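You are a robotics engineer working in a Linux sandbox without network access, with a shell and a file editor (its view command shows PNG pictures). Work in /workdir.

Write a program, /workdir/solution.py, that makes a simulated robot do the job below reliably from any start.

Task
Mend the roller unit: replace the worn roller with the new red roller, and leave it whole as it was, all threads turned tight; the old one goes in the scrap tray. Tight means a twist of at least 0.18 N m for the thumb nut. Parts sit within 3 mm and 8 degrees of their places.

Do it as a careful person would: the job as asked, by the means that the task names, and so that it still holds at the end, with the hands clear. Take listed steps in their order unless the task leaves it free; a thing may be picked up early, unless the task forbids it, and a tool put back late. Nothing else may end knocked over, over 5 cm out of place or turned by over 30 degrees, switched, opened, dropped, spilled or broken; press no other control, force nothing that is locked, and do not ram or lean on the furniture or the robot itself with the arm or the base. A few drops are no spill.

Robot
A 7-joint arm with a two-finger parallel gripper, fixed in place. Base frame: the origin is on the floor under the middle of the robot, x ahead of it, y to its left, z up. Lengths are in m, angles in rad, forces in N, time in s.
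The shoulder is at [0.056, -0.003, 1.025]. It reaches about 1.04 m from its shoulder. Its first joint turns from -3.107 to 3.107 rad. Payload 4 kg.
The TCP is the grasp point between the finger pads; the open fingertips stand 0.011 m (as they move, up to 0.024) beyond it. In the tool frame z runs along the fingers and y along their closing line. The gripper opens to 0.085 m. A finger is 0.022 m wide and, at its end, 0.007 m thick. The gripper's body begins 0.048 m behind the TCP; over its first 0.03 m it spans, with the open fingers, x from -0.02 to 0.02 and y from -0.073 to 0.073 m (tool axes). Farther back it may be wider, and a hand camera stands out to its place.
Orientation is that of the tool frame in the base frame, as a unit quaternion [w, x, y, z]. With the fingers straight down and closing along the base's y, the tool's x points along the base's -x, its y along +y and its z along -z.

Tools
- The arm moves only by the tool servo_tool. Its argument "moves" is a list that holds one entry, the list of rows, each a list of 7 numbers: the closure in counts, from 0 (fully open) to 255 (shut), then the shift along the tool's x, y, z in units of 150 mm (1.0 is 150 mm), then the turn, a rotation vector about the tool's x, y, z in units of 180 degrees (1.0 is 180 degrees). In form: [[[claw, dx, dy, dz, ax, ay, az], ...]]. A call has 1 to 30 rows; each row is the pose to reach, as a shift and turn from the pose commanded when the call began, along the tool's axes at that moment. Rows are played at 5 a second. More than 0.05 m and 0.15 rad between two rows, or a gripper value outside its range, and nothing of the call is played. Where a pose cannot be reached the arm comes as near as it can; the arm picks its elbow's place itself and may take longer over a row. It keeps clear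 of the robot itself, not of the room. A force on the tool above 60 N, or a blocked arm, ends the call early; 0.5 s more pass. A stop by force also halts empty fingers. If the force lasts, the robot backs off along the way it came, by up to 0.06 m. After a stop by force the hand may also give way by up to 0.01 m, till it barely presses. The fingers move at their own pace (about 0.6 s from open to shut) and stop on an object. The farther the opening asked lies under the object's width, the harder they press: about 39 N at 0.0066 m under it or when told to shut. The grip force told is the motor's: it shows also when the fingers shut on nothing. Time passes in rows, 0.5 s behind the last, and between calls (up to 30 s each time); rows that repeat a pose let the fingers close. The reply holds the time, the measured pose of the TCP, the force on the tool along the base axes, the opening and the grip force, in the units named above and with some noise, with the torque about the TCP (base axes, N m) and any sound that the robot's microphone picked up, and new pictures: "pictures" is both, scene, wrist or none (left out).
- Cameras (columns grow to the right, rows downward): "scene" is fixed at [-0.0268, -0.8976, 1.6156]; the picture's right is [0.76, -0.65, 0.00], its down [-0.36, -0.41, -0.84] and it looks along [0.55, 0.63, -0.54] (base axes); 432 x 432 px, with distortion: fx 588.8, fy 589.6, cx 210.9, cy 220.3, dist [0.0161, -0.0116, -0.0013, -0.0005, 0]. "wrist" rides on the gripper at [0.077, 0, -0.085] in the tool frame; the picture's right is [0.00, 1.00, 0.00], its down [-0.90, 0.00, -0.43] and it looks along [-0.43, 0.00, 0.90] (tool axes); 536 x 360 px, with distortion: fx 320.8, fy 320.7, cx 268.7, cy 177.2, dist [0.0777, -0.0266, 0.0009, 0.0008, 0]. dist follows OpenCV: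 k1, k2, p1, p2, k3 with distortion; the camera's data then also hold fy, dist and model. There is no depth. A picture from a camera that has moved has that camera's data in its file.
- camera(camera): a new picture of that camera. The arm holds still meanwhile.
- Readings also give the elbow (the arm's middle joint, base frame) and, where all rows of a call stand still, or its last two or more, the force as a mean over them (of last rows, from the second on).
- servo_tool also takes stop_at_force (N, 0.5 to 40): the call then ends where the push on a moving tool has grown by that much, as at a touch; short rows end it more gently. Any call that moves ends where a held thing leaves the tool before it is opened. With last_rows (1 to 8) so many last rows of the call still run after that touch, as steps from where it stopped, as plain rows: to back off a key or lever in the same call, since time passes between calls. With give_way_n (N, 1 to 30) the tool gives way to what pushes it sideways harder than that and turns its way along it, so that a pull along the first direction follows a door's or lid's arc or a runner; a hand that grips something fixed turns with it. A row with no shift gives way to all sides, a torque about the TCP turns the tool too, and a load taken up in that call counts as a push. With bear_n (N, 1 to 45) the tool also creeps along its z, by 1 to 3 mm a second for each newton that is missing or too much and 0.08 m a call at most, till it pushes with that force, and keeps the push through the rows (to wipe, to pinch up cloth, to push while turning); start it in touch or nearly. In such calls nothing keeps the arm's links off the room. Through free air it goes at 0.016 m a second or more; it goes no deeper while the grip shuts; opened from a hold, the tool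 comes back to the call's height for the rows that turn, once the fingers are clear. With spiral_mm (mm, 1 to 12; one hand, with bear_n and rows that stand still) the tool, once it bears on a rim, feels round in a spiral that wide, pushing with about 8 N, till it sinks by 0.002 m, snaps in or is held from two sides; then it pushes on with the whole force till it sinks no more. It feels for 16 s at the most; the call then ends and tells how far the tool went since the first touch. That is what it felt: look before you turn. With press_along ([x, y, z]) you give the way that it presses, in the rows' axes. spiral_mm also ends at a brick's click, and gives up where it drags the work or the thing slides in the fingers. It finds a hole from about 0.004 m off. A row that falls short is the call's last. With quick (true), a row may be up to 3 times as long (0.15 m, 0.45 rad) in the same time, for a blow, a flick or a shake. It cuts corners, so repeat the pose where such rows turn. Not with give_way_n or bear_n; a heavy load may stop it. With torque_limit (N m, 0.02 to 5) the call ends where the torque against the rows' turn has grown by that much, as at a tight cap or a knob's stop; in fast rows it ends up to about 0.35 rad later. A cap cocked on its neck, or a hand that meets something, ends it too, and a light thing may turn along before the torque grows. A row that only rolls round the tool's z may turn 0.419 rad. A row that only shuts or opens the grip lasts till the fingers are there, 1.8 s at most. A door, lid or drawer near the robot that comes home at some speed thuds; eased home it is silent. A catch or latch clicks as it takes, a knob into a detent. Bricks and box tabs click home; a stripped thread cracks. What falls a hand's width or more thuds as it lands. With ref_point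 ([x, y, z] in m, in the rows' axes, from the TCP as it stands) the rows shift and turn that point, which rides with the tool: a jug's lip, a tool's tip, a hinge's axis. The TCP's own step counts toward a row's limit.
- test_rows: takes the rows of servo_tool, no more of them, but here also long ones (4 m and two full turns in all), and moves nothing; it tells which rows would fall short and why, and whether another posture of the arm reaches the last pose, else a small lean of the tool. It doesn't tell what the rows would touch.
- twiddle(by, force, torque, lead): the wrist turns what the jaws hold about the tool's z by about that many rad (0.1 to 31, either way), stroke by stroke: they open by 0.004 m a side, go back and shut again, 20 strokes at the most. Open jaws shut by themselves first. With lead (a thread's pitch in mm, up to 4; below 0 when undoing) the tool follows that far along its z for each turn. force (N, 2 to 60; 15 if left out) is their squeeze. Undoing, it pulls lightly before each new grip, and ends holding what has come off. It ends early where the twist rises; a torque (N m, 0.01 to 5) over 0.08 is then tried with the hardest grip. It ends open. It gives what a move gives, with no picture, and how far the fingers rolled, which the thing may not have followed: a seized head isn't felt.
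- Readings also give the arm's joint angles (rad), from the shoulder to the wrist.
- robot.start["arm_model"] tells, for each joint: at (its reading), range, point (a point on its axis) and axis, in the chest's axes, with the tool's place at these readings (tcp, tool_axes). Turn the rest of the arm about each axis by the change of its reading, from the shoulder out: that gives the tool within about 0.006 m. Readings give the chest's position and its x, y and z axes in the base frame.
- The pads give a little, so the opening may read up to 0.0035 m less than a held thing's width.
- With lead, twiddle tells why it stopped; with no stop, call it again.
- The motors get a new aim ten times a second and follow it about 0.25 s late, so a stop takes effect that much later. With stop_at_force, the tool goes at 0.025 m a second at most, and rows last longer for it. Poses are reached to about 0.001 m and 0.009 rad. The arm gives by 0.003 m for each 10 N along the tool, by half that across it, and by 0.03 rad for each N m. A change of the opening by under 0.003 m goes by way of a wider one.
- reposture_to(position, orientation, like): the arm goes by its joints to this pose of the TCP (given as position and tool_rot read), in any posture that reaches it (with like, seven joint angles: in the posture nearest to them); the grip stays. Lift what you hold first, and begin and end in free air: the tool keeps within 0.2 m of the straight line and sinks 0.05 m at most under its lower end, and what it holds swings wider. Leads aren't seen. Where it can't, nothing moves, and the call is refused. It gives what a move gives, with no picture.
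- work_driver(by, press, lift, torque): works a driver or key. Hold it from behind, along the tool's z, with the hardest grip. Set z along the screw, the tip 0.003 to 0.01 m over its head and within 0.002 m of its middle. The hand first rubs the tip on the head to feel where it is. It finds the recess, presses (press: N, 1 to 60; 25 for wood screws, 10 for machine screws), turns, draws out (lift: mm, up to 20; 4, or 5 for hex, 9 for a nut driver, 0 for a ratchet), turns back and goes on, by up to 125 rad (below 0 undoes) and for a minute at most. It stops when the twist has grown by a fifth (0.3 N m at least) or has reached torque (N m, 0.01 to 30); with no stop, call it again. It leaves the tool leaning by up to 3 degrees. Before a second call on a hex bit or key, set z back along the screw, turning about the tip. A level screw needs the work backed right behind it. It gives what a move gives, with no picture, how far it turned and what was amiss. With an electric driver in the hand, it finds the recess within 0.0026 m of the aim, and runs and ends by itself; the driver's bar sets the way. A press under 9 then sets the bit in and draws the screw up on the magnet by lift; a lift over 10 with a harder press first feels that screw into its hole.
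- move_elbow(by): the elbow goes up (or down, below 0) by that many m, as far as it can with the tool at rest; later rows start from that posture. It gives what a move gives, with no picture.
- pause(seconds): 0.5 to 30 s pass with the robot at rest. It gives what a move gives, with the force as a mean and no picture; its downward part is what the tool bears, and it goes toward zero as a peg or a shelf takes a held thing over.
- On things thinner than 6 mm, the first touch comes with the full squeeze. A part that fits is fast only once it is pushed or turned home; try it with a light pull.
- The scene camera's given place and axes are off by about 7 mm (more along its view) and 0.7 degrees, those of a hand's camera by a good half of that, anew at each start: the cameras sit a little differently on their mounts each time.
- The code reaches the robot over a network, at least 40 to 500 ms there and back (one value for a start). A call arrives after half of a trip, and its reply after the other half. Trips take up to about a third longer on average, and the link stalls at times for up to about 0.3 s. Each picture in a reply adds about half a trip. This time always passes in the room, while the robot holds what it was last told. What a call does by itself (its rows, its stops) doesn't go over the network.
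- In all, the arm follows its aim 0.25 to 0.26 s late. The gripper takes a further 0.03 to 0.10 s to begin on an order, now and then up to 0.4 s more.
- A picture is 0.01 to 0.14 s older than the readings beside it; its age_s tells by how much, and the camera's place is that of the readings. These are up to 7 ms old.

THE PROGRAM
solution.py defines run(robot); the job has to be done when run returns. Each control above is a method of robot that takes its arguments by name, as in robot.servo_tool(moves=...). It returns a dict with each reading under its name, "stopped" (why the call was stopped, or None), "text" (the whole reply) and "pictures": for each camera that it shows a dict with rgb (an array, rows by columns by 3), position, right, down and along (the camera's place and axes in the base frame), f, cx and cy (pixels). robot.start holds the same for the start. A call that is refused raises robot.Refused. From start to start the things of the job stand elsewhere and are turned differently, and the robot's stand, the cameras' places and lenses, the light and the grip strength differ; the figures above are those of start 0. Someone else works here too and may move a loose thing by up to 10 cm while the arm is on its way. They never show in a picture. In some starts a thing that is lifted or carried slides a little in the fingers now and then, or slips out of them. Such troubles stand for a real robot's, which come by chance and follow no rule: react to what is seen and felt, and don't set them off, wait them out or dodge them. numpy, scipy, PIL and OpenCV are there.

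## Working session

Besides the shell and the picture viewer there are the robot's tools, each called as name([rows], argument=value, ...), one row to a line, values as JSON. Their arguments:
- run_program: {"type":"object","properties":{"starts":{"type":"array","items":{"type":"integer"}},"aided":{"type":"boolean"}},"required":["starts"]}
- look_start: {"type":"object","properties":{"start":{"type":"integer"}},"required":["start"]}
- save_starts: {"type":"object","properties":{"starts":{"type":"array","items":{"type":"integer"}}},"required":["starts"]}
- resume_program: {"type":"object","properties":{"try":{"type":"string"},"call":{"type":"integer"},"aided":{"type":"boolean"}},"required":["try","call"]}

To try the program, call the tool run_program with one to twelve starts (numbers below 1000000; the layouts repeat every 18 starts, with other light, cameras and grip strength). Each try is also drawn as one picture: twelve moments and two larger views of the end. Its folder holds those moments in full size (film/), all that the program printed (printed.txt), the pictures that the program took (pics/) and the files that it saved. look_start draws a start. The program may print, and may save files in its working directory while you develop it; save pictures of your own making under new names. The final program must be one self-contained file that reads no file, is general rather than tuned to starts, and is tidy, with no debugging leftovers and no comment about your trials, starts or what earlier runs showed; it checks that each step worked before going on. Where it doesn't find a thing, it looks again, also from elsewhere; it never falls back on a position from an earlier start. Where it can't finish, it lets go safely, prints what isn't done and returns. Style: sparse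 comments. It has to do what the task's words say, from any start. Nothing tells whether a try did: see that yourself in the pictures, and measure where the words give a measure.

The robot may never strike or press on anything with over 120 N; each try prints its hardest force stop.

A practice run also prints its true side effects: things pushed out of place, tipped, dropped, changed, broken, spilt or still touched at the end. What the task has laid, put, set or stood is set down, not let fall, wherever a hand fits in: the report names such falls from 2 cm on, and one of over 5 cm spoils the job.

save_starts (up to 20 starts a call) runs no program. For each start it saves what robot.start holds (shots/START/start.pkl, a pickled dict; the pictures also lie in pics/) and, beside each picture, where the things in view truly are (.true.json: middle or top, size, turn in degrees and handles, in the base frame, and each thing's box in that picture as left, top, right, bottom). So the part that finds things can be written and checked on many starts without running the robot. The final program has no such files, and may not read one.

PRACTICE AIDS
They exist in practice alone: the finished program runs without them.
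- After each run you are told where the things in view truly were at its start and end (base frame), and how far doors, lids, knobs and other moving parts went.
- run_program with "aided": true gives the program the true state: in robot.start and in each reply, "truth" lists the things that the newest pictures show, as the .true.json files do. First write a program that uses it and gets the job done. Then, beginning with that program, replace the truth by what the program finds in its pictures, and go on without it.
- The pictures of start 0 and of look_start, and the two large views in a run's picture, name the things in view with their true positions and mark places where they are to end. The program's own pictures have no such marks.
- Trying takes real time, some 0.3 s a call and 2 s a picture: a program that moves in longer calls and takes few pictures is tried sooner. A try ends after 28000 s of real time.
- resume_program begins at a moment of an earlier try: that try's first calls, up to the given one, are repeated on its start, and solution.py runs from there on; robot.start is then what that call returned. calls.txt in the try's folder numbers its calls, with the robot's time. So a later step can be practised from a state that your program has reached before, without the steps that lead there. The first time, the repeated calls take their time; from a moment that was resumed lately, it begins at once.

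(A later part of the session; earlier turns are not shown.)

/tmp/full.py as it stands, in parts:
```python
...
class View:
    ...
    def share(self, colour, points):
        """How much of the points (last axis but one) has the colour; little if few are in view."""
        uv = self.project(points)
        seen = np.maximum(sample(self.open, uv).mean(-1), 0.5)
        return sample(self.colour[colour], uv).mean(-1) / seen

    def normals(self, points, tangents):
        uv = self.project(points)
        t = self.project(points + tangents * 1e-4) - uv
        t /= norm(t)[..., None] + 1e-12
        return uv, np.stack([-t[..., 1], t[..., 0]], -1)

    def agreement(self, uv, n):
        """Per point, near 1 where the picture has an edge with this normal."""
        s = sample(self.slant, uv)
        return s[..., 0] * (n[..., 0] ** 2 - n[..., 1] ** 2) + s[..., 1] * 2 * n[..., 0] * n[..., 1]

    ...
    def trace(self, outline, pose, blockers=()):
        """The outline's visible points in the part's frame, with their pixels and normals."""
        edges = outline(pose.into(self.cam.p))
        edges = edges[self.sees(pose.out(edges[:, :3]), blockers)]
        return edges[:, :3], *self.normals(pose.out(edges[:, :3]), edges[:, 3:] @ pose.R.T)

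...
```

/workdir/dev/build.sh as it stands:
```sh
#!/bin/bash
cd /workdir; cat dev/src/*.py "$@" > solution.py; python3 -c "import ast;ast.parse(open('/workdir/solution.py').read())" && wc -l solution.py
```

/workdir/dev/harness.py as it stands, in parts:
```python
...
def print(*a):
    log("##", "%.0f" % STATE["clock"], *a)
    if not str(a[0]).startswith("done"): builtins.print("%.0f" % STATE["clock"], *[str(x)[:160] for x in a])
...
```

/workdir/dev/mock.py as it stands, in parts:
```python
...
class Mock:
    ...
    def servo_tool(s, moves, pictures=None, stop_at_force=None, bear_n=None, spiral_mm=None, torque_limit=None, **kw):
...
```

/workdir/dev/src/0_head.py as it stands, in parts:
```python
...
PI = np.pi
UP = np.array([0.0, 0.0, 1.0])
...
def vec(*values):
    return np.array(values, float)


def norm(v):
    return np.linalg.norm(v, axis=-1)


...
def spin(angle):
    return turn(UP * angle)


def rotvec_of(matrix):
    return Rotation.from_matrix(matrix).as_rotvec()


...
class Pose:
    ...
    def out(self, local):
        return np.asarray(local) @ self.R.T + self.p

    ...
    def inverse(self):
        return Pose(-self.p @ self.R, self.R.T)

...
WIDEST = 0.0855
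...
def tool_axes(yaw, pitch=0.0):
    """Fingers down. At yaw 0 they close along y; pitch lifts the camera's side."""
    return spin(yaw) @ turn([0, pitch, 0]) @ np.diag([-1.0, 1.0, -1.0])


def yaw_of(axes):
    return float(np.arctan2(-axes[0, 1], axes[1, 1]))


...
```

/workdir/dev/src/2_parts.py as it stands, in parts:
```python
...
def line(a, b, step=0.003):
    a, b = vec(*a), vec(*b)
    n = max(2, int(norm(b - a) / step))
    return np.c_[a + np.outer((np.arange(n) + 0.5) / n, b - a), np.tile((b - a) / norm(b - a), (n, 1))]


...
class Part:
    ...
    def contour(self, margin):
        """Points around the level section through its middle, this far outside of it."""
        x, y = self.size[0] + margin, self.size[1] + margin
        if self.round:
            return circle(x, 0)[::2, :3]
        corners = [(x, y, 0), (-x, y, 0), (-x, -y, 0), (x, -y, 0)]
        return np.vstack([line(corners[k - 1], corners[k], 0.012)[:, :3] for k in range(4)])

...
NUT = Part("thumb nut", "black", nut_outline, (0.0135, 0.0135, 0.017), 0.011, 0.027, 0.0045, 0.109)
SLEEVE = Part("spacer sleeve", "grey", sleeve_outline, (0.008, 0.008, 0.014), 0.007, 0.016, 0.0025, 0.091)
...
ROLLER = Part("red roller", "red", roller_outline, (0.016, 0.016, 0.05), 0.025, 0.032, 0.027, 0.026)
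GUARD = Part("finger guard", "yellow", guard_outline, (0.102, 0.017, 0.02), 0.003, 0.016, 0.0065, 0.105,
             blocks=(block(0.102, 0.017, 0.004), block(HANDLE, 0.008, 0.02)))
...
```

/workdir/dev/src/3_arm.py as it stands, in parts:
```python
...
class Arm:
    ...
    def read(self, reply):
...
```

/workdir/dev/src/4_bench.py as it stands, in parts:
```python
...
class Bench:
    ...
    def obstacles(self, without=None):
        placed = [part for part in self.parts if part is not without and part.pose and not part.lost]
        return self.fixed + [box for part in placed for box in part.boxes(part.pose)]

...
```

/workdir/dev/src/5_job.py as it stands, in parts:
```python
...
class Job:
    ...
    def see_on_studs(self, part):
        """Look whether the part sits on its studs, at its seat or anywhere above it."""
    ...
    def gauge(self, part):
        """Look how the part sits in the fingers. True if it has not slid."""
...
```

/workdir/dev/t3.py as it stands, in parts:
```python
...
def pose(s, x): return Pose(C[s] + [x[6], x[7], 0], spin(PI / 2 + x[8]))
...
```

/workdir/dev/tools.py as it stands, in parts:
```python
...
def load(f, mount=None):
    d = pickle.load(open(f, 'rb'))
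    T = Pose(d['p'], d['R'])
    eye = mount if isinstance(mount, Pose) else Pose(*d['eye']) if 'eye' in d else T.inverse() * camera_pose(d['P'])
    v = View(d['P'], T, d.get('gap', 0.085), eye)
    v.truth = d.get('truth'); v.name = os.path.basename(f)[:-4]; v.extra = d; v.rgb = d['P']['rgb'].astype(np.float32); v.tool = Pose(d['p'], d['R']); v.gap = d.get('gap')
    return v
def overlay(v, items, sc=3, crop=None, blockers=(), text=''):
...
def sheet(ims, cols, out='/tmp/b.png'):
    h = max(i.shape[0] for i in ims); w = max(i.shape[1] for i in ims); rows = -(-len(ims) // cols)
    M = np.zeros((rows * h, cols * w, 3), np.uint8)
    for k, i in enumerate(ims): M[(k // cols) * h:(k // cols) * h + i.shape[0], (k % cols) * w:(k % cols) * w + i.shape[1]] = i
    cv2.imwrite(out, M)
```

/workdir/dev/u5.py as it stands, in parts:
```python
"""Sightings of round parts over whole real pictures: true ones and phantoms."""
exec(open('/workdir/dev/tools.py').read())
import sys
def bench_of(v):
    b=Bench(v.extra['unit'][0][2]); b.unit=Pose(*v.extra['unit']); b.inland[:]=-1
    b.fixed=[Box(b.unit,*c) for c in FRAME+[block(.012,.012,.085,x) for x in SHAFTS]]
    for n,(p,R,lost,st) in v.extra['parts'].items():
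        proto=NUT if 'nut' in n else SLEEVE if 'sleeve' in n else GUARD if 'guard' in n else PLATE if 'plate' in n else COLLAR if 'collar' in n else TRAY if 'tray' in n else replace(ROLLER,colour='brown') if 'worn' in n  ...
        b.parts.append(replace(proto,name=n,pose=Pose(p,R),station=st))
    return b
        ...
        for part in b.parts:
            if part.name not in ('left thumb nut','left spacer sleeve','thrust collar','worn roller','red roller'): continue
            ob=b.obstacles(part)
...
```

View /tmp/b.png

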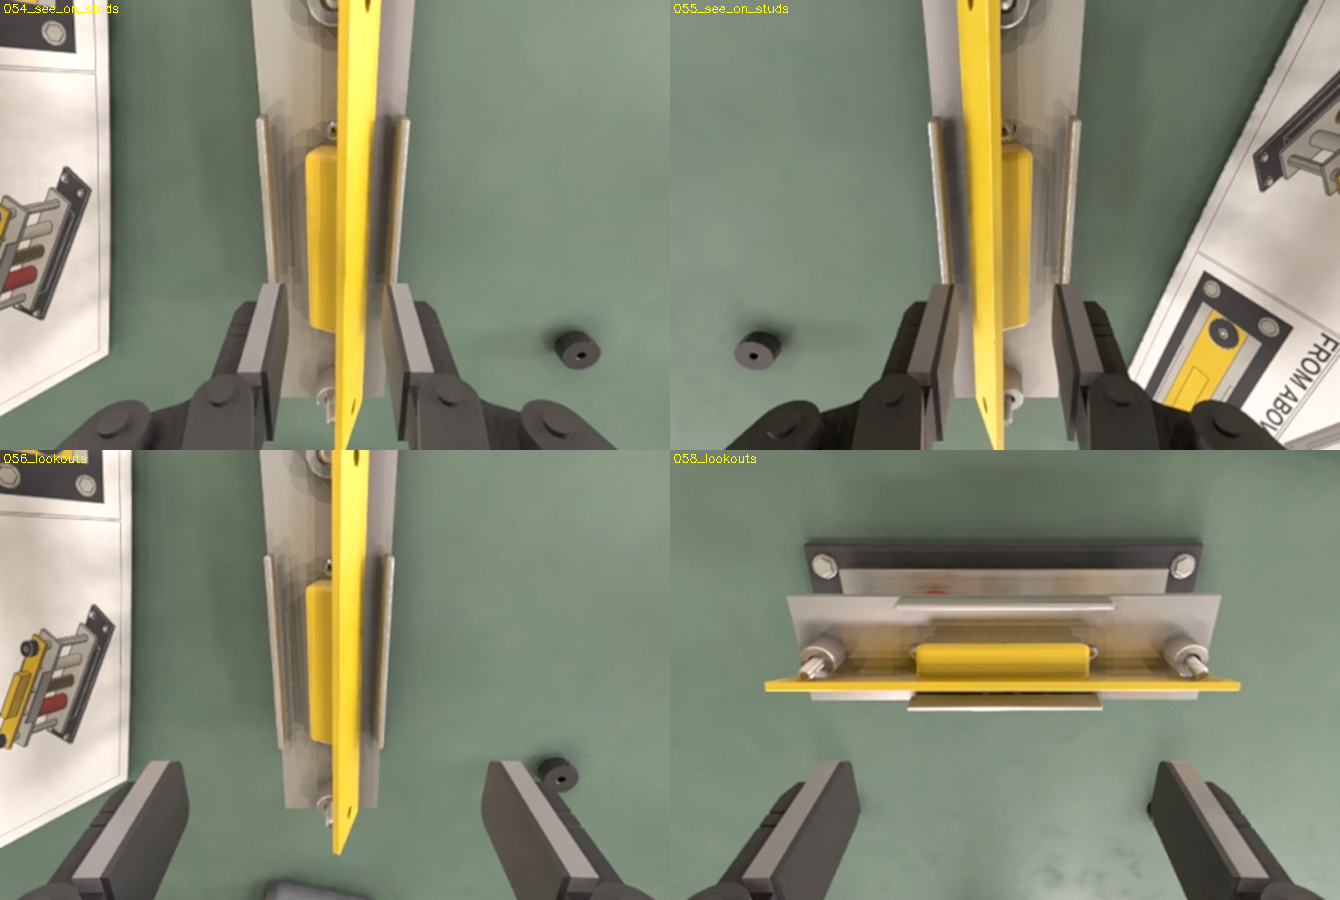

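```bash
cd /workdir; cat > dev/u6.py <<'EOF'
exec(open('/workdir/dev/u5.py').read().split("if __name__")[0])
def balanced(view,outline,pose,blockers=(),eps=3.0):
    points, uv, n = view.trace(outline, pose, blockers)
    a=view.agreement(uv,n); s=a.sum()/max(len(points),50)
    w=(n@np.array([np.cos(np.arange(0,PI,PI/12)),np.sin(np.arange(0,PI,PI/12))]))**K
    return s, float(((a@w+eps*s*.5)/(w.sum(0)+eps)).min())
def solid(view,part,pose):
    pts=np.vstack([part.contour(-0.003)+UP*z for z in np.linspace(.2,.8,3)*part.size[2]])
    return float(view.share(part.colour,pose.out(pts))), float(view.share('bench',pose.out(pts)))
if __name__=='__main__':
    D=pickle.load(open('/tmp/fp1.pkl','rb')); cache={}; rows=[]
    for f,name,s,p,R,true in D:
        if f not in cache: v=load(f); cache={f:(v,bench_of(v))}
        v,b=cache[f]; part=[q for q in b.parts if q.name==name][0]; pose=Pose(p,R); ob=b.obstacles(part)
        near=norm(pose.out(UP*part.middle)-part.pose.out(UP*part.middle))<.02
        r=[]
        for K in (2,6,12): r.append(balanced(v,part.outline,pose,ob)[1])
        rows.append((name,2 if true else 1 if near else 0,s,*r,*solid(v,part,pose),f,p,R))
    pickle.dump(rows,open('/tmp/rows.pkl','wb'))
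    for name in sorted({r[0] for r in rows}):
        for k in (2,1,0):
            A=np.array([r[2:8] for r in rows if r[0]==name and r[1]==k])
            if len(A): print(name[:12].ljust(12),['far ','near','true'][k],'%4d'%len(A),' | '.join(' '.join('%.2f'%x for x in np.percentile(c,[0,5,50] if k==2 else [50,95,100])) for c in A.T))
EOF
python3 dev/u6.py
```

```text
left spacer  true   13 0.61 0.63 0.74 | 0.54 0.57 0.68 | 0.53 0.54 0.65 | 0.51 0.51 0.61 | 0.61 0.61 0.68 | 0.08 0.11 0.32
left spacer  near   17 0.65 0.79 0.81 | 0.54 0.67 0.69 | 0.48 0.60 0.64 | 0.45 0.56 0.61 | 0.83 0.97 1.00 | 0.17 0.39 0.39
left spacer  far   163 0.56 0.72 0.87 | -0.00 0.40 0.83 | -0.04 0.31 0.80 | -0.04 0.26 0.77 | 1.00 1.00 1.00 | 0.00 0.33 0.74
left thumb n true   16 0.72 0.72 0.81 | 0.57 0.59 0.76 | 0.45 0.46 0.71 | 0.36 0.38 0.68 | 1.00 1.00 1.00 | 0.00 0.00 0.00
left thumb n near  103 0.53 0.73 0.91 | 0.48 0.65 0.87 | 0.43 0.58 0.85 | 0.40 0.56 0.83 | 0.77 1.00 1.00 | 0.02 0.57 0.65
left thumb n far   194 0.48 0.70 0.76 | -0.02 0.28 0.39 | -0.11 0.19 0.35 | -0.14 0.15 0.29 | 0.74 1.00 1.00 | 0.00 0.39 0.67
red roller   true    3 0.91 0.91 0.91 | 0.86 0.86 0.87 | 0.81 0.82 0.83 | 0.78 0.78 0.81 | 0.88 0.88 0.90 | 0.00 0.00 0.00
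red roller   near   22 0.53 0.59 0.94 | 0.16 0.39 0.92 | 0.14 0.34 0.91 | 0.12 0.27 0.90 | 0.63 0.91 0.92 | 0.32 0.33 0.43
red roller   far     7 0.45 0.64 0.67 | 0.14 0.28 0.29 | 0.07 0.28 0.28 | 0.07 0.26 0.28 | 0.46 0.70 0.76 | 0.34 0.47 0.47
thrust colla true    4 0.92 0.93 0.95 | 0.87 0.88 0.92 | 0.84 0.85 0.89 | 0.81 0.82 0.87 | 1.00 1.00 1.00 | 0.00 0.00 0.00
thrust colla near   15 0.44 0.51 0.51 | 0.38 0.47 0.48 | 0.33 0.41 0.42 | 0.30 0.36 0.37 | 0.98 0.99 1.00 | 0.00 0.02 0.05
worn roller  true    4 0.78 0.78 0.79 | 0.72 0.73 0.74 | 0.68 0.68 0.72 | 0.64 0.65 0.70 | 0.83 0.83 0.83 | 0.00 0.00 0.00
worn roller  near   22 0.46 0.65 0.79 | 0.23 0.49 0.57 | 0.20 0.38 0.41 | 0.16 0.28 0.29 | 0.60 0.98 1.00 | 0.00 0.00 0.01
worn roller  far    11 0.40 0.56 0.60 | 0.19 0.30 0.32 | 0.19 0.25 0.26 | 0.11 0.20 0.22 | 0.54 0.59 0.60 | 0.00 0.01 0.02
```

```bash
cd /workdir; cat > /tmp/t.py <<'EOF'
exec(open('/workdir/dev/u5.py').read().split("if __name__")[0])
rows=pickle.load(open('/tmp/rows.pkl','rb')); ims=[]
def show(r):
    v=load(r[8]); part=NUT if 'nut' in r[0] else SLEEVE if 'sleeve' in r[0] else ROLLER; pose=Pose(r[9],r[10])
    ims.append(overlay(v,[(part.outline,pose)],3,(pose.out(UP*part.middle),32),text='')); cv2.putText(ims[-1],'%s %.2f %.2f'%(r[0][5:10],r[2],r[4]),(3,180),0,.5,(0,255,255),1)
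for name,k,n in (('left spacer sleeve',0,14),('left thumb nut',0,7),('left thumb nut',1,7),('left spacer sleeve',1,7)):
    for r in sorted([r for r in rows if r[0]==name and r[1]==k],key=lambda r:-r[4])[:n]: show(r)
sheet(ims,7)
for f in sorted({r[8] for r in rows}):
    for name in ('left thumb nut','left spacer sleeve'):
        t=[r for r in rows if r[8]==f and r[0]==name and r[1]==2]; n=[r for r in rows if r[8]==f and r[0]==name and r[1]==1]
        if t and n:
            b=max(n,key=lambda r:r[4]); print(name[5:10],'%.2f/%.2f vs %.2f/%.2f up %.0f'%(t[0][2],t[0][4],b[2],b[4],b[10][2,2]),end='; ')
EOF
python3 /tmp/t.py
```

```text
thumb 0.81/0.75 vs 0.52/0.46 up -1; thumb 0.72/0.45 vs 0.64/0.57 up 0; thumb 0.88/0.75 vs 0.58/0.48 up 1; space 0.83/0.66 vs 0.48/0.39 up 0; space 0.65/0.57 vs 0.72/0.59 up 0; thumb 0.80/0.73 vs 0.49/0.44 up -1; thumb 0.86/0.74 vs 0.54/0.47 up 1; space 0.86/0.77 vs 0.50/0.43 up 0; space 0.69/0.62 vs 0.64/0.50 up 0; space 0.61/0.53 vs 0.81/0.55 up -0; space 0.64/0.55 vs 0.65/0.50 up 0; thumb 0.81/0.76 vs 0.55/0.49 up -1; thumb 0.80/0.72 vs 0.51/0.45 up -1; thumb 0.72/0.47 vs 0.59/0.51 up 0; thumb 0.89/0.77 vs 0.53/0.50 up -1; space 0.83/0.71 vs 0.46/0.28 up 0; space 0.70/0.60 vs 0.79/0.64 up 0; space 0.68/0.59 vs 0.73/0.56 up 0; thumb 0.72/0.51 vs 0.73/0.53 up -1; thumb 0.80/0.74 vs 0.49/0.44 up -1; thumb 0.81/0.65 vs 0.51/0.42 up 1; space 0.87/0.76 vs 0.49/0.36 up -0; thumb 0.85/0.68 vs 0.58/0.44 up -0; space 0.76/0.66 vs 0.65/0.51 up 0; space 0.75/0.66 vs 0.67/0.48 up 0; thumb 0.85/0.66 vs 0.56/0.41 up -0; space 0.74/0.65 vs 0.65/0.51 up 0; 
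```

View /tmp/b.png

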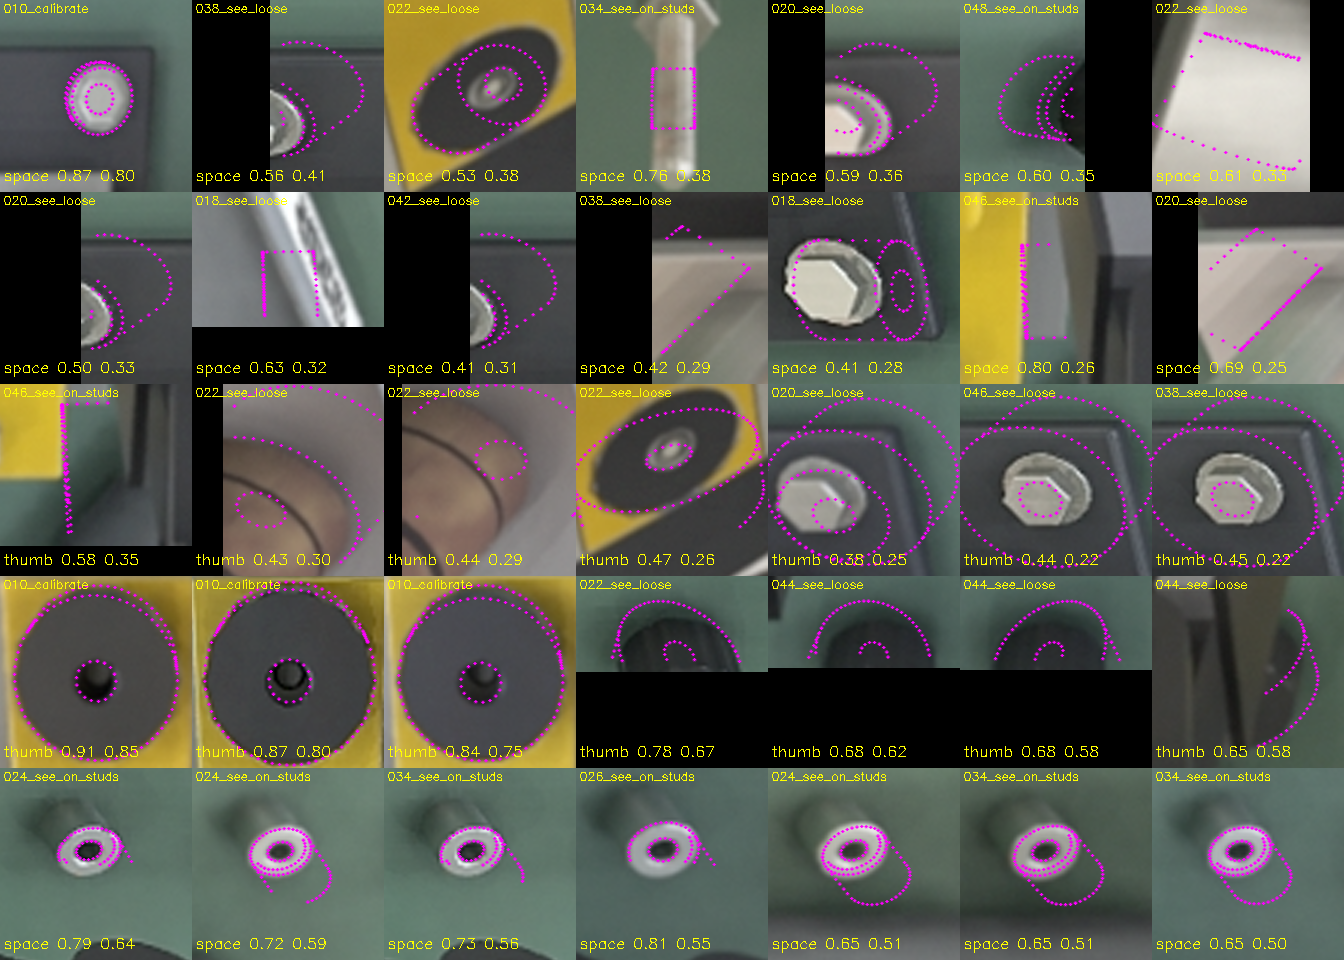

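```bash
cd /workdir; cat > /tmp/t.py <<'EOF'
exec(open('/workdir/dev/tools.py').read())
import matplotlib; matplotlib.use('Agg'); import matplotlib.pyplot as plt
fig,ax=plt.subplots(2,2,figsize=(12,6)); xs=np.arange(.028,.048,.0001)
for f in sorted(glob.glob('runs/00[89]_start*/*gauge.pkl')+glob.glob('runs/00[89]_start*/*see_on_studs.pkl')):
    v=load(f); t=[t for t in v.truth if t['name']=='finger guard']
    if not t or t[0]['tilt']>0 or norm((vec(*t[0]['centre'])-v.tool.p)[:2])>.006: continue
    g=0 if 'gauge' in f else 1
    if g==0 and not 'guard' in v.extra['held'][0]: continue
    pose=Pose(vec(*t[0]['centre'])-UP*.01,spin(yaw_of(v.tool.R)))
    for k,(sg,z) in enumerate(((1,.004),(-1,.02))):
        prof=[]
        for x in xs:
            e=line((sg*x,-.005,z),(sg*x,.005,z),.001); uv,n=v.normals(pose.out(e[:,:3]),e[:,3:]@pose.R.T); prof.append(v.agreement(uv,n).mean())
        ax[g,k].plot(xs*1000,prof,lw=.7)
plt.tight_layout(); plt.savefig('/tmp/b.png',dpi=80)
EOF
python3 /tmp/t.py 2>&1 | tail -3
```

```text
    import matplotlib; matplotlib.use('Agg'); import matplotlib.pyplot as plt
    ^^^^^^^^^^^^^^^^^
ModuleNotFoundError: No module named 'matplotlib'
```

View /tmp/b.png

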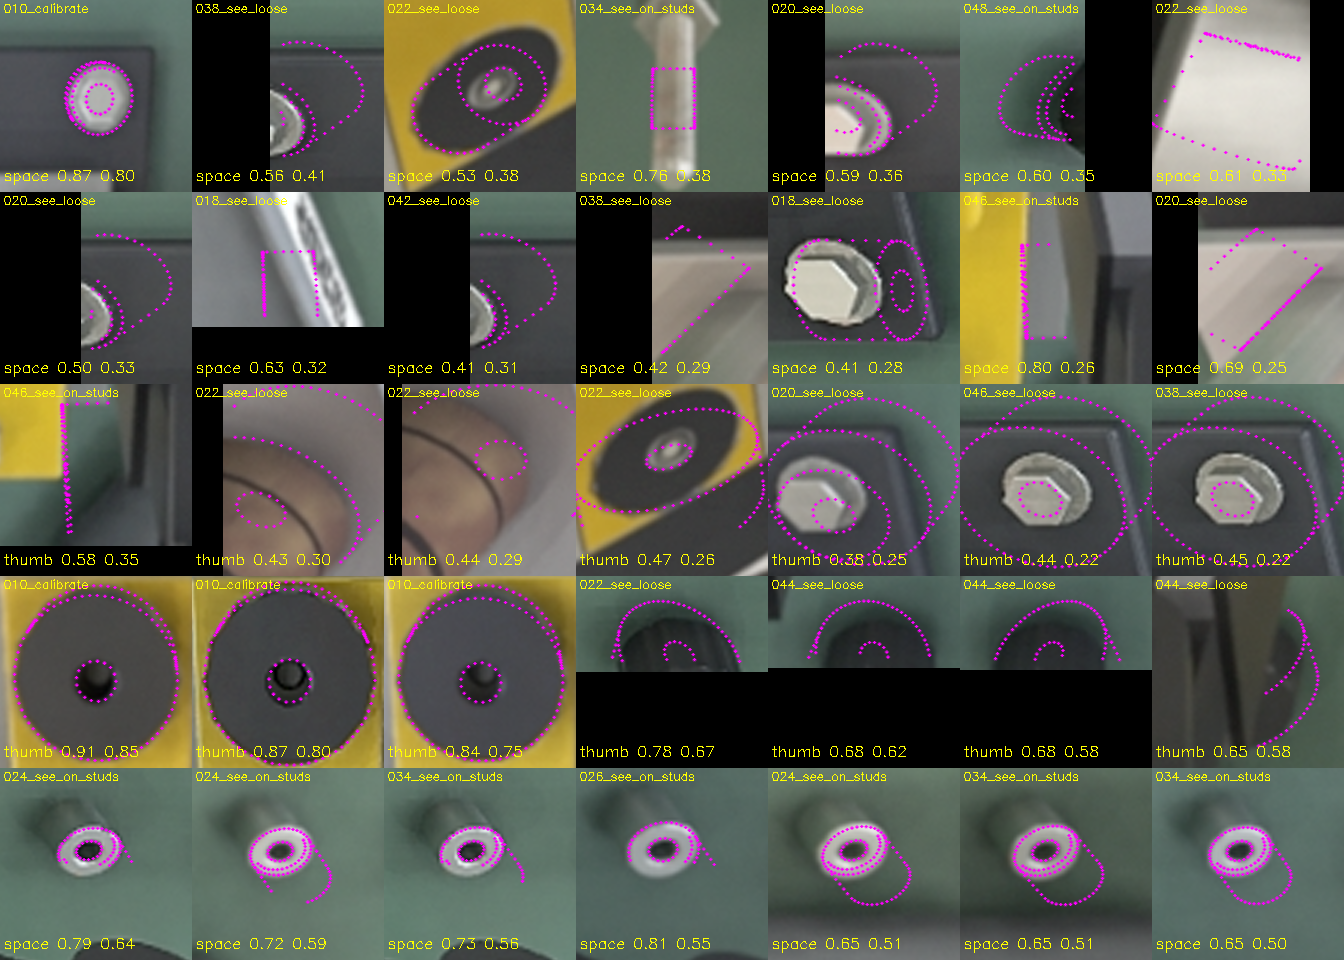

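```bash
cd /workdir; cat > /tmp/t.py <<'EOF'
exec(open('/workdir/dev/tools.py').read())
xs=np.arange(.028,.048,.0001); rows={}
for f in sorted(glob.glob('runs/00[89]_start*/*gauge.pkl')+glob.glob('runs/00[89]_start*/*see_on_studs.pkl')):
    v=load(f); t=[t for t in v.truth if t['name']=='finger guard']
    if not t or t[0]['tilt']>0 or norm((vec(*t[0]['centre'])-v.tool.p)[:2])>.006: continue
    g=0 if 'gauge' in f else 1
    if g==0 and not 'guard' in v.extra['held'][0]: continue
    pose=Pose(vec(*t[0]['centre'])-UP*.01,spin(yaw_of(v.tool.R)))
    for k,(sg,z) in enumerate(((1,.004),(-1,.02))):
        prof=[]
        for x in xs:
            e=line((sg*x,-.005,z),(sg*x,.005,z),.001); uv,n=v.normals(pose.out(e[:,:3]),e[:,3:]@pose.R.T); prof.append(v.agreement(uv,n).mean())
        rows.setdefault((g,k),[]).append(prof)
ims=[]
for key in sorted(rows):
    im=cv2.resize((np.clip(np.array(rows[key]),0,1)*255).astype(np.uint8),(400,140),interpolation=cv2.INTER_NEAREST); im=cv2.copyMakeBorder(cv2.cvtColor(im,cv2.COLOR_GRAY2BGR),0,20,0,10,0)
    for x in range(30,48,2): cv2.putText(im,str(x),((x-28)*20-8,155),0,.4,(0,255,255),1)
    ims.append(im)
sheet(ims,2)
EOF
python3 /tmp/t.py 2>&1 | tail -3
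```

```text
(no output)
```

View /tmp/b.png

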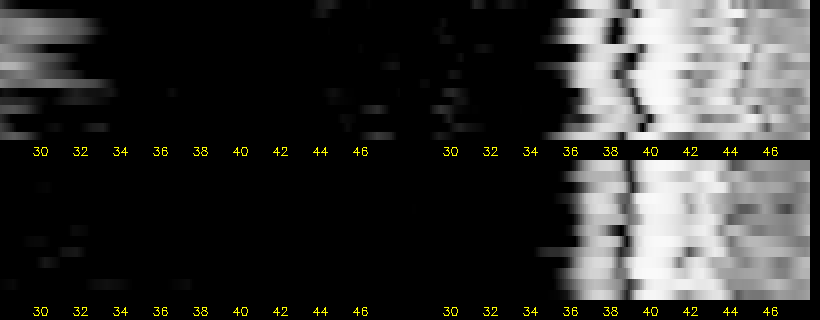

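```bash
cd /workdir; head -3 runs/009_start12/calls.txt | cut -c1-150; grep -n "^##" runs/009_start12/log.txt | head -12; grep -E "^[0-9]+ [0-9.]+ (feel<lift|look<gauge)" runs/009_start12/log.txt | cut -c1-110 | head -24; ls runs/009_start12 | grep -v pkl
```

```text
1 1.2 s servo_tool
2 6.2 s reposture_to
3 9.0 s servo_tool
151:## 99 done: find the unit, the tray and the red roller
211:## 291 done: take off the left thumb nut
275:## 463 done: take off the right thumb nut
296:## 498 done: take off the finger guard
318:## 534 done: take off the left spacer sleeve
339:## 570 done: take off the right spacer sleeve
359:## 605 done: take off the top plate
364:## 611 done: tell which roller is worn
385:## 644 done: take off the thrust collar
415:## 693 done: put the worn roller in the scrap tray
437:## 729 done: fit the red roller
460:## 764 done: fit the thrust collar
76 266.7 feel<lift<pick<transfer 1 {'stop_at_force': 8} [0.6605, -0.0118, 0.8952] yaw -1.257 tilt 0.007 j7 1.4
135 438.9 feel<lift<pick<transfer 1 {'stop_at_force': 8} [0.6604, -0.1882, 0.8946] yaw -1.540 tilt 0.006 j7 1.
152 478.8 feel<lift<pick<transfer 6 {'stop_at_force': 8} [0.66, -0.0994, 0.8969] yaw 1.572 tilt 0.003 j7 -1.50
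169 515.7 feel<lift<pick<transfer 9 {'stop_at_force': 8} [0.6599, -0.0116, 0.8937] yaw 1.574 tilt 0.008 j7 -1.
185 551.6 feel<lift<pick<transfer 10 {'stop_at_force': 8} [0.6597, -0.1878, 0.8932] yaw 1.572 tilt 0.000 j7 -1
200 586.3 feel<lift<pick<transfer 11 {'stop_at_force': 8} [0.6604, -0.0997, 0.8898] yaw 1.574 tilt 0.004 j7 -1
219 625.4 feel<lift<pick<transfer 7 {'stop_at_force': 8} [0.6603, -0.0549, 0.8688] yaw 1.576 tilt 0.006 j7 -1.
233 661.7 feel<lift<pick<transfer<discard 20 {'stop_at_force': 8} [0.6603, -0.0543, 0.893] yaw 1.571 tilt 0.00
248 705.9 feel<lift<pick<transfer 6 {'stop_at_force': 8} [0.7712, 0.0231, 0.8112] yaw 1.574 tilt 0.002 j7 -1.6
250 710.8 look<gauge<insert<transfer 1 {'pictures': 'wrist'} [0.6599, -0.0549, 0.8934] yaw 1.574 tilt 0.002 j7
266 747.3 feel<lift<pick<transfer 6 {'stop_at_force': 8} [0.5837, -0.2653, 0.7871] yaw 1.574 tilt 0.006 j7 -1.
268 753.0 look<gauge<insert<transfer 1 {'pictures': 'wrist'} [0.6597, -0.0568, 0.8683] yaw 1.574 tilt 0.004 j7
280 779.0 feel<lift<pick<transfer 6 {'stop_at_force': 8} [0.5291, -0.1006, 0.783] yaw 1.572 tilt 0.004 j7 -1.4
282 783.8 look<gauge<insert<transfer 1 {'pictures': 'wrist'} [0.6605, -0.1006, 0.8887] yaw 1.572 tilt 0.000 j7
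297 815.7 feel<lift<pick<transfer 6 {'stop_at_force': 8} [0.5348, -0.2358, 0.7866] yaw 1.574 tilt 0.004 j7 -1.
299 820.5 look<gauge<insert<transfer 1 {'pictures': 'wrist'} [0.6606, -0.1871, 0.8935] yaw 1.574 tilt 0.006 j7
313 851.4 feel<lift<pick<transfer 6 {'stop_at_force': 8} [0.5336, 0.0372, 0.7854] yaw 1.574 tilt 0.003 j7 -1.6
315 856.0 look<gauge<insert<transfer 1 {'pictures': 'wrist'} [0.6593, -0.0141, 0.8921] yaw 1.574 tilt 0.004 j7
328 885.2 feel<lift<pick<transfer 6 {'stop_at_force': 8} [0.45, -0.1006, 0.7912] yaw 1.572 tilt 0.002 j7 -1.34
330 890.7 look<gauge<insert<transfer 1 {'pictures': 'wrist'} [0.6595, -0.0991, 0.8973] yaw 1.572 tilt 0.002 j7
343 920.8 feel<lift<pick<transfer 6 {'stop_at_force': 8} [0.4503, -0.1009, 0.7904] yaw 1.574 tilt 0.004 j7 -1.
345 926.2 look<gauge<insert<transfer 1 {'pictures': 'wrist'} [0.6591, -0.0983, 0.8974] yaw 1.572 tilt 0.004 j7
359 954.2 feel<lift<pick<transfer 6 {'stop_at_force': 8} [0.4744, -0.2409, 0.788] yaw 1.574 tilt 0.004 j7 -1.0
362 963.9 look<gauge<insert<transfer 1 {'pictures': 'wrist'} [0.66, -0.1872, 0.8941] yaw -1.543 tilt 0.003 j7 
calls.txt
film
film.png
log.txt
pics
printed.txt
solution.py
```

```bash
cd /workdir; cat > dev/droptest.py <<'EOF'


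import pickle, os
def run(robot):
    rng=np.random.default_rng(int.from_bytes(os.urandom(4),'little'))
    st=robot.start; w,x,y,z=st['tool_rot']; P=Pose(vec(*st['position']),Rotation.from_quat([x,y,z,w]).as_matrix())
    gap=st['finger_gap']; k=int(rng.integers(0,3)); off=rng.uniform(0,.018)
    rows=[]
    for i in range(5):
        d=P.R.T@vec(-off-0.018*i,0,0)
        rows.append([255. if i<k else 255*(1-(gap+.008)/WIDEST),*(d/.15),0,0,0])
    r=robot.servo_tool(moves=[rows]); print('k',k,'off %.3f'%off)
    out=[]
    def go(p,yaw,n,pic):
        w,x,y,z=r['tool_rot']; A=Pose(vec(*r['position']),Rotation.from_quat([x,y,z,w]).as_matrix())
        S=[A.inverse()*Pose(A.p+(p-A.p)*t,tool_axes(yaw[0]+(yaw[1]-yaw[0])*t)) for t in np.linspace(0,1,n+1)[1:]]
        return robot.servo_tool(moves=[[[0.,*(s.p/.15),*(rotvec_of(s.R)/PI)] for s in S]+[[0.,*(S[-1].p/.15),*(rotvec_of(S[-1].R)/PI)]]*3],**(dict(pictures='wrist') if pic else {}))
    c=vec(P.p[0]-.03,P.p[1],.96)
    for yaw,n in (((PI/2,PI/2),5),((PI/2,PI),13),((PI,1.5*PI),13)):
        r=go(c,yaw,n,True); w,x,y,z=r['tool_rot']
        pickle.dump(dict(P=r['pictures']['wrist'],p=vec(*r['position']),R=Rotation.from_quat([x,y,z,w]).as_matrix(),gap=r['finger_gap'],truth=r.get('truth')),open('d%d.pkl'%len(out),'wb')); out.append(1)
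    for t in r['truth']:
        if t['name']==('top plate' if gap>.04 else 'finger guard'): print(t['centre'],t['yaw'],'tilt',t['tilt'],t['foot_top_z'])
EOF
dev/build.sh dev/droptest.py
```

```text
1467 solution.py
```

resume_program(try="009_start12", call=200, aided=true)

```text
start 12: the program ran to its end; ended at 591 s after 4 calls; force stops 0; side effects: none; picture: runs/010_start12/film.png
truly, at the start (base frame, m): red roller middle [0.771, 0.023, 0.765], turned 121.0 degrees; knurled roller middle [0.66, -0.1, 0.791], turned -90.0 degrees; guide roller middle [0.66, -0.144, 0.791], turned -90.0 degrees; top plate middle [0.66, -0.1, 0.834], turned -90.0 degrees; finger guard middle [0.66, -0.1, 0.855], turned -90.0 degrees; thumb nut middle [0.66, -0.012, 0.857], turned -90.0 degrees; thumb nut middle [0.66, -0.188, 0.857], turned -90.0 degrees; worn roller middle [0.66, -0.056, 0.791], turned -90.0 degrees; unit scrap top [0.729, 0.267, 0.744], turned -84.0 degrees
truly, at the end (base frame, m): red roller middle [0.771, 0.023, 0.765], turned 121.0 degrees; knurled roller middle [0.66, -0.1, 0.791], turned -90.0 degrees; guide roller middle [0.66, -0.144, 0.791], turned -90.0 degrees; thrust collar middle [0.66, -0.056, 0.82], turned -90.0 degrees; thrust collar middle [0.66, -0.1, 0.82], turned -90.0 degrees; thrust collar middle [0.66, -0.144, 0.82], turned -90.0 degrees; top plate middle [0.593, -0.066, 0.752], turned -86.0 degrees; finger guard middle [0.45, -0.1, 0.75], turned -90.0 degrees; spacer sleeve middle [0.535, 0.037, 0.747], turned -90.0 degrees; spacer sleeve middle [0.535, -0.237, 0.747], turned -90.0 degrees; thumb nut middle [0.476, 0.04, 0.748], turned 91.0 degrees; thumb nut middle [0.475, -0.24, 0.748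], turned -53.0 degrees; worn roller middle [0.66, -0.056, 0.791], turned -90.0 degrees; unit scrap top [0.729, 0.267, 0.744], turned -84.0 degrees; roller unit leaflet middle [0.945, -0.082, 0.873], turned -89.0 degrees; scrap tray middle [0.729, 0.267, 0.759], turned -84.0 degrees
k 1 off 0.013
[0.593, -0.066, 0.752] -86.0 tilt 174 [0.74, 0.763]
```

resume_program(try="009_start12", call=200, aided=true)

```text
start 12: the program ran to its end; ended at 591 s after 4 calls; force stops 0; side effects: none; picture: runs/011_start12/film.png
truly, at the start (base frame, m): red roller middle [0.771, 0.023, 0.765], turned 121.0 degrees; knurled roller middle [0.66, -0.1, 0.791], turned -90.0 degrees; guide roller middle [0.66, -0.144, 0.791], turned -90.0 degrees; top plate middle [0.66, -0.1, 0.834], turned -90.0 degrees; finger guard middle [0.66, -0.1, 0.855], turned -90.0 degrees; thumb nut middle [0.66, -0.012, 0.857], turned -90.0 degrees; thumb nut middle [0.66, -0.188, 0.857], turned -90.0 degrees; worn roller middle [0.66, -0.056, 0.791], turned -90.0 degrees; unit scrap top [0.729, 0.267, 0.744], turned -84.0 degrees
truly, at the end (base frame, m): red roller middle [0.771, 0.023, 0.765], turned 121.0 degrees; knurled roller middle [0.66, -0.1, 0.791], turned -90.0 degrees; guide roller middle [0.66, -0.144, 0.791], turned -90.0 degrees; thrust collar middle [0.661, -0.056, 0.82], turned -90.0 degrees; thrust collar middle [0.66, -0.1, 0.82], turned -90.0 degrees; thrust collar middle [0.66, -0.144, 0.82], turned -90.0 degrees; top plate middle [0.564, -0.095, 0.748], turned -70.0 degrees; finger guard middle [0.45, -0.1, 0.75], turned -90.0 degrees; spacer sleeve middle [0.535, 0.037, 0.747], turned -90.0 degrees; spacer sleeve middle [0.535, -0.237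, 0.747], turned -90.0 degrees; thumb nut middle [0.476, 0.04, 0.748], turned 91.0 degrees; thumb nut middle [0.475, -0.24, 0.748], turned -53.0 degrees; worn roller middle [0.661, -0.056, 0.791], turned -90.0 degrees; unit scrap top [0.729, 0.267, 0.744], turned -84.0 degrees; roller unit leaflet middle [0.945, -0.082, 0.873], turned -89.0 degrees; scrap tray middle [0.729, 0.267, 0.759], turned -84.0 degrees
k 1 off 0.003
[0.564, -0.095, 0.748] -70.0 tilt 180 [0.74, 0.757]
```

resume_program(try="009_start12", call=200, aided=true)

```text
start 12: the program ran to its end; ended at 591 s after 4 calls; force stops 0; side effects: none; picture: runs/012_start12/film.png
truly, at the start (base frame, m): red roller middle [0.771, 0.023, 0.765], turned 121.0 degrees; knurled roller middle [0.66, -0.1, 0.791], turned -90.0 degrees; guide roller middle [0.66, -0.144, 0.791], turned -90.0 degrees; top plate middle [0.66, -0.1, 0.834], turned -90.0 degrees; finger guard middle [0.66, -0.1, 0.855], turned -90.0 degrees; thumb nut middle [0.66, -0.012, 0.857], turned -90.0 degrees; thumb nut middle [0.66, -0.188, 0.857], turned -90.0 degrees; worn roller middle [0.66, -0.056, 0.791], turned -90.0 degrees; unit scrap top [0.729, 0.267, 0.744], turned -84.0 degrees
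truly, at the end (base frame, m): red roller middle [0.771, 0.023, 0.765], turned 121.0 degrees; knurled roller middle [0.66, -0.1, 0.791], turned -90.0 degrees; guide roller middle [0.66, -0.144, 0.791], turned -90.0 degrees; thrust collar middle [0.66, -0.056, 0.82], turned -89.0 degrees; thrust collar middle [0.66, -0.1, 0.82], turned -90.0 degrees; thrust collar middle [0.66, -0.144, 0.82], turned -90.0 degrees; top plate middle [0.517, -0.076, 0.748], turned -115.0 degrees; finger guard middle [0.446, -0.099, 0.75], turned -92.0 degrees; spacer sleeve middle [0.535, 0.037, 0.747], turned -90.0 degrees; spacer sleeve middle [0.535, -0.237, 0.747], turned -90.0 degrees; thumb nut middle [0.476, 0.04, 0.748], turned 91.0 degrees; thumb nut middle [0.475, -0.24, 0.748], turned -53.0 degrees; worn roller middle [0.66, -0.056, 0.791], turned -90.0 degrees; unit scrap top [0.729, 0.267, 0.744], turned -84.0 degrees; roller unit leaflet middle [0.945, -0.082, 0.873], turned -89.0 degrees; scrap tray middle [0.729, 0.267, 0.759], turned -84.0 degrees
k 2 off 0.000
[0.517, -0.076, 0.748] -115.0 tilt 180 [0.74, 0.757]
```

resume_program(try="009_start12", call=200, aided=true)

```text
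start 12: the program ran to its end; ended at 591 s after 4 calls; force stops 0; side effects: none; picture: runs/013_start12/film.png
truly, at the start (base frame, m): red roller middle [0.771, 0.023, 0.765], turned 121.0 degrees; knurled roller middle [0.66, -0.1, 0.791], turned -90.0 degrees; guide roller middle [0.66, -0.144, 0.791], turned -90.0 degrees; top plate middle [0.66, -0.1, 0.834], turned -90.0 degrees; finger guard middle [0.66, -0.1, 0.855], turned -90.0 degrees; thumb nut middle [0.66, -0.012, 0.857], turned -90.0 degrees; thumb nut middle [0.66, -0.188, 0.857], turned -90.0 degrees; worn roller middle [0.66, -0.056, 0.791], turned -90.0 degrees; unit scrap top [0.729, 0.267, 0.744], turned -84.0 degrees
truly, at the end (base frame, m): red roller middle [0.771, 0.023, 0.765], turned 121.0 degrees; knurled roller middle [0.66, -0.1, 0.791], turned -90.0 degrees; guide roller middle [0.66, -0.144, 0.791], turned -90.0 degrees; top plate middle [0.66, -0.1, 0.834], turned -90.0 degrees; finger guard middle [0.45, -0.1, 0.75], turned -90.0 degrees; spacer sleeve middle [0.535, 0.037, 0.747], turned -90.0 degrees; spacer sleeve middle [0.535, -0.237, 0.747], turned -90.0 degrees; thumb nut middle [0.476, 0.04, 0.748], turned 91.0 degrees; thumb nut middle [0.475, -0.24, 0.748], turned -53.0 degrees; worn roller middle [0.66, -0.056, 0.791], turned -90.0 degrees; unit scrap top [0.729, 0.267, 0.744], turned -84.0 degrees; roller unit leaflet middle [0.945, -0.082, 0.873], turned -89.0 degrees; scrap tray middle [0.729, 0.267, 0.759], turned -84.0 degrees
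k 0 off 0.002
[0.66, -0.1, 0.834] -90.0 tilt 0 [0.826, 0.843]
```

resume_program(try="009_start12", call=200, aided=true)

```text
start 12: the program ran to its end; ended at 591 s after 4 calls; force stops 0; side effects: none; picture: runs/014_start12/film.png
truly, at the start (base frame, m): red roller middle [0.771, 0.023, 0.765], turned 121.0 degrees; knurled roller middle [0.66, -0.1, 0.791], turned -90.0 degrees; guide roller middle [0.66, -0.144, 0.791], turned -90.0 degrees; top plate middle [0.66, -0.1, 0.834], turned -90.0 degrees; finger guard middle [0.66, -0.1, 0.855], turned -90.0 degrees; thumb nut middle [0.66, -0.012, 0.857], turned -90.0 degrees; thumb nut middle [0.66, -0.188, 0.857], turned -90.0 degrees; worn roller middle [0.66, -0.056, 0.791], turned -90.0 degrees; unit scrap top [0.729, 0.267, 0.744], turned -84.0 degrees
truly, at the end (base frame, m): red roller middle [0.771, 0.023, 0.765], turned 121.0 degrees; knurled roller middle [0.66, -0.1, 0.791], turned -90.0 degrees; guide roller middle [0.66, -0.144, 0.791], turned -90.0 degrees; thrust collar middle [0.661, -0.056, 0.82], turned -90.0 degrees; thrust collar middle [0.66, -0.1, 0.82], turned -90.0 degrees; thrust collar middle [0.66, -0.144, 0.82], turned -90.0 degrees; top plate middle [0.564, -0.095, 0.748], turned -70.0 degrees; finger guard middle [0.45, -0.1, 0.75], turned -90.0 degrees; spacer sleeve middle [0.535, 0.037, 0.747], turned -90.0 degrees; spacer sleeve middle [0.535, -0.237, 0.747], turned -90.0 degrees; thumb nut middle [0.476, 0.04, 0.748], turned 91.0 degrees; thumb nut middle [0.475, -0.24, 0.748], turned -53.0 degrees; worn roller middle [0.661, -0.056, 0.791], turned -90.0 degrees; unit scrap top [0.729, 0.267, 0.744], turned -84.0 degrees; roller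 unit leaflet middle [0.945, -0.082, 0.873], turned -89.0 degrees; scrap tray middle [0.729, 0.267, 0.759], turned -84.0 degrees
k 1 off 0.003
[0.564, -0.095, 0.748] -70.0 tilt 180 [0.74, 0.757]
```

resume_program(try="009_start12", call=152, aided=true)

```text
start 12: the program ran to its end; ended at 484 s after 4 calls; force stops 0; side effects: none; picture: runs/015_start12/film.png
truly, at the start (base frame, m): red roller middle [0.771, 0.023, 0.765], turned 121.0 degrees; knurled roller middle [0.66, -0.1, 0.791], turned -90.0 degrees; guide roller middle [0.66, -0.144, 0.791], turned -90.0 degrees; top plate middle [0.66, -0.1, 0.834], turned -90.0 degrees; finger guard middle [0.66, -0.1, 0.855], turned -90.0 degrees; thumb nut middle [0.66, -0.012, 0.857], turned -90.0 degrees; thumb nut middle [0.66, -0.188, 0.857], turned -90.0 degrees; worn roller middle [0.66, -0.056, 0.791], turned -90.0 degrees; unit scrap top [0.729, 0.267, 0.744], turned -84.0 degrees
truly, at the end (base frame, m): red roller middle [0.771, 0.023, 0.765], turned 121.0 degrees; knurled roller middle [0.66, -0.1, 0.791], turned -90.0 degrees; guide roller middle [0.66, -0.144, 0.791], turned -90.0 degrees; top plate middle [0.66, -0.1, 0.834], turned -90.0 degrees; finger guard middle [0.66, -0.1, 0.855], turned -90.0 degrees; thumb nut middle [0.476, 0.04, 0.748], turned 91.0 degrees; thumb nut middle [0.475, -0.24, 0.748], turned -53.0 degrees; worn roller middle [0.66, -0.056, 0.791], turned -90.0 degrees; unit scrap top [0.729, 0.267, 0.744], turned -84.0 degrees; roller unit leaflet middle [0.945, -0.082, 0.873], turned -89.0 degrees; scrap tray middle [0.729, 0.267, 0.759], turned -84.0 degrees
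k 0 off 0.000
[0.66, -0.1, 0.855] -90.0 tilt 0 [0.845, 0.865]
```

resume_program(try="009_start12", call=152, aided=true)

```text
start 12: the program ran to its end; ended at 484 s after 4 calls; force stops 0; side effects: none; picture: runs/016_start12/film.png
truly, at the start (base frame, m): red roller middle [0.771, 0.023, 0.765], turned 121.0 degrees; knurled roller middle [0.66, -0.1, 0.791], turned -90.0 degrees; guide roller middle [0.66, -0.144, 0.791], turned -90.0 degrees; top plate middle [0.66, -0.1, 0.834], turned -90.0 degrees; finger guard middle [0.66, -0.1, 0.855], turned -90.0 degrees; thumb nut middle [0.66, -0.012, 0.857], turned -90.0 degrees; thumb nut middle [0.66, -0.188, 0.857], turned -90.0 degrees; worn roller middle [0.66, -0.056, 0.791], turned -90.0 degrees; unit scrap top [0.729, 0.267, 0.744], turned -84.0 degrees
truly, at the end (base frame, m): red roller middle [0.771, 0.023, 0.765], turned 121.0 degrees; knurled roller middle [0.66, -0.1, 0.791], turned -90.0 degrees; guide roller middle [0.66, -0.144, 0.791], turned -90.0 degrees; top plate middle [0.66, -0.1, 0.834], turned -90.0 degrees; finger guard middle [0.555, -0.08, 0.752], turned -108.0 degrees; spacer sleeve middle [0.66, -0.012, 0.838], turned -89.0 degrees; spacer sleeve middle [0.66, -0.188, 0.838], turned -90.0 degrees; thumb nut middle [0.476, 0.04, 0.748], turned 91.0 degrees; thumb nut middle [0.475, -0.24, 0.748], turned -53.0 degrees; worn roller middle [0.66, -0.056, 0.791], turned -90.0 degrees; unit scrap top [0.729, 0.267, 0.744], turned -84.0 degrees; roller unit leaflet middle [0.945, -0.082, 0.873], turned -89.0 degrees; scrap tray middle [0.729, 0.267, 0.759], turned -84.0 degrees
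k 2 off 0.002
[0.555, -0.08, 0.752] -108.0 tilt 119 [0.732, 0.772]
```

resume_program(try="009_start12", call=152, aided=true)

```text
start 12: the program ran to its end; ended at 484 s after 4 calls; force stops 0; side effects: none; picture: runs/017_start12/film.png
truly, at the start (base frame, m): red roller middle [0.771, 0.023, 0.765], turned 121.0 degrees; knurled roller middle [0.66, -0.1, 0.791], turned -90.0 degrees; guide roller middle [0.66, -0.144, 0.791], turned -90.0 degrees; top plate middle [0.66, -0.1, 0.834], turned -90.0 degrees; finger guard middle [0.66, -0.1, 0.855], turned -90.0 degrees; thumb nut middle [0.66, -0.012, 0.857], turned -90.0 degrees; thumb nut middle [0.66, -0.188, 0.857], turned -90.0 degrees; worn roller middle [0.66, -0.056, 0.791], turned -90.0 degrees; unit scrap top [0.729, 0.267, 0.744], turned -84.0 degrees
truly, at the end (base frame, m): red roller middle [0.771, 0.023, 0.765], turned 121.0 degrees; knurled roller middle [0.66, -0.1, 0.791], turned -90.0 degrees; guide roller middle [0.66, -0.144, 0.791], turned -90.0 degrees; top plate middle [0.66, -0.1, 0.834], turned -90.0 degrees; finger guard middle [0.642, -0.1, 0.851], turned -90.0 degrees; spacer sleeve middle [0.66, -0.012, 0.838], turned -90.0 degrees; spacer sleeve middle [0.66, -0.188, 0.838], turned -90.0 degrees; thumb nut middle [0.476, 0.04, 0.748], turned 91.0 degrees; thumb nut middle [0.475, -0.24, 0.748], turned -53.0 degrees; worn roller middle [0.66, -0.056, 0.791], turned -90.0 degrees; unit scrap top [0.729, 0.267, 0.744], turned -84.0 degrees; roller unit leaflet middle [0.945, -0.082, 0.873], turned -89.0 degrees; scrap tray middle [0.729, 0.267, 0.759], turned -84.0 degrees
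k 1 off 0.009
[0.642, -0.1, 0.851] -90.0 tilt 63 [0.831, 0.87]
```

resume_program(try="009_start12", call=152, aided=true)

```text
start 12: the program ran to its end; ended at 484 s after 4 calls; force stops 0; side effects: none; picture: runs/018_start12/film.png
truly, at the start (base frame, m): red roller middle [0.771, 0.023, 0.765], turned 121.0 degrees; knurled roller middle [0.66, -0.1, 0.791], turned -90.0 degrees; guide roller middle [0.66, -0.144, 0.791], turned -90.0 degrees; top plate middle [0.66, -0.1, 0.834], turned -90.0 degrees; finger guard middle [0.66, -0.1, 0.855], turned -90.0 degrees; thumb nut middle [0.66, -0.012, 0.857], turned -90.0 degrees; thumb nut middle [0.66, -0.188, 0.857], turned -90.0 degrees; worn roller middle [0.66, -0.056, 0.791], turned -90.0 degrees; unit scrap top [0.729, 0.267, 0.744], turned -84.0 degrees
truly, at the end (base frame, m): red roller middle [0.771, 0.023, 0.765], turned 121.0 degrees; knurled roller middle [0.66, -0.1, 0.791], turned -90.0 degrees; guide roller middle [0.66, -0.144, 0.791], turned -90.0 degrees; top plate middle [0.66, -0.1, 0.834], turned -90.0 degrees; finger guard middle [0.571, -0.101, 0.75], turned -86.0 degrees; spacer sleeve middle [0.66, -0.012, 0.838], turned -90.0 degrees; spacer sleeve middle [0.66, -0.188, 0.838], turned -90.0 degrees; thumb nut middle [0.476, 0.04, 0.748], turned 91.0 degrees; thumb nut middle [0.475, -0.24, 0.748], turned -53.0 degrees; worn roller middle [0.66, -0.056, 0.791], turned -90.0 degrees; unit scrap top [0.729, 0.267, 0.744], turned -84.0 degrees; roller unit leaflet middle [0.945, -0.082, 0.873], turned -89.0 degrees; scrap tray middle [0.729, 0.267, 0.759], turned -84.0 degrees
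k 2 off 0.010
[0.571, -0.101, 0.75] -86.0 tilt 180 [0.74, 0.76]
```

```bash
cd /workdir; cat > /tmp/t.py <<'EOF'
exec(open('/workdir/dev/tools.py').read())
sheet([overlay(load(f'runs/{r}_start12/d{k}.pkl'),[],0.9) for r in ('010','012','016','017') for k in (0,1,2)],3)
EOF
python3 /tmp/t.py
```

```text
(no output)
```

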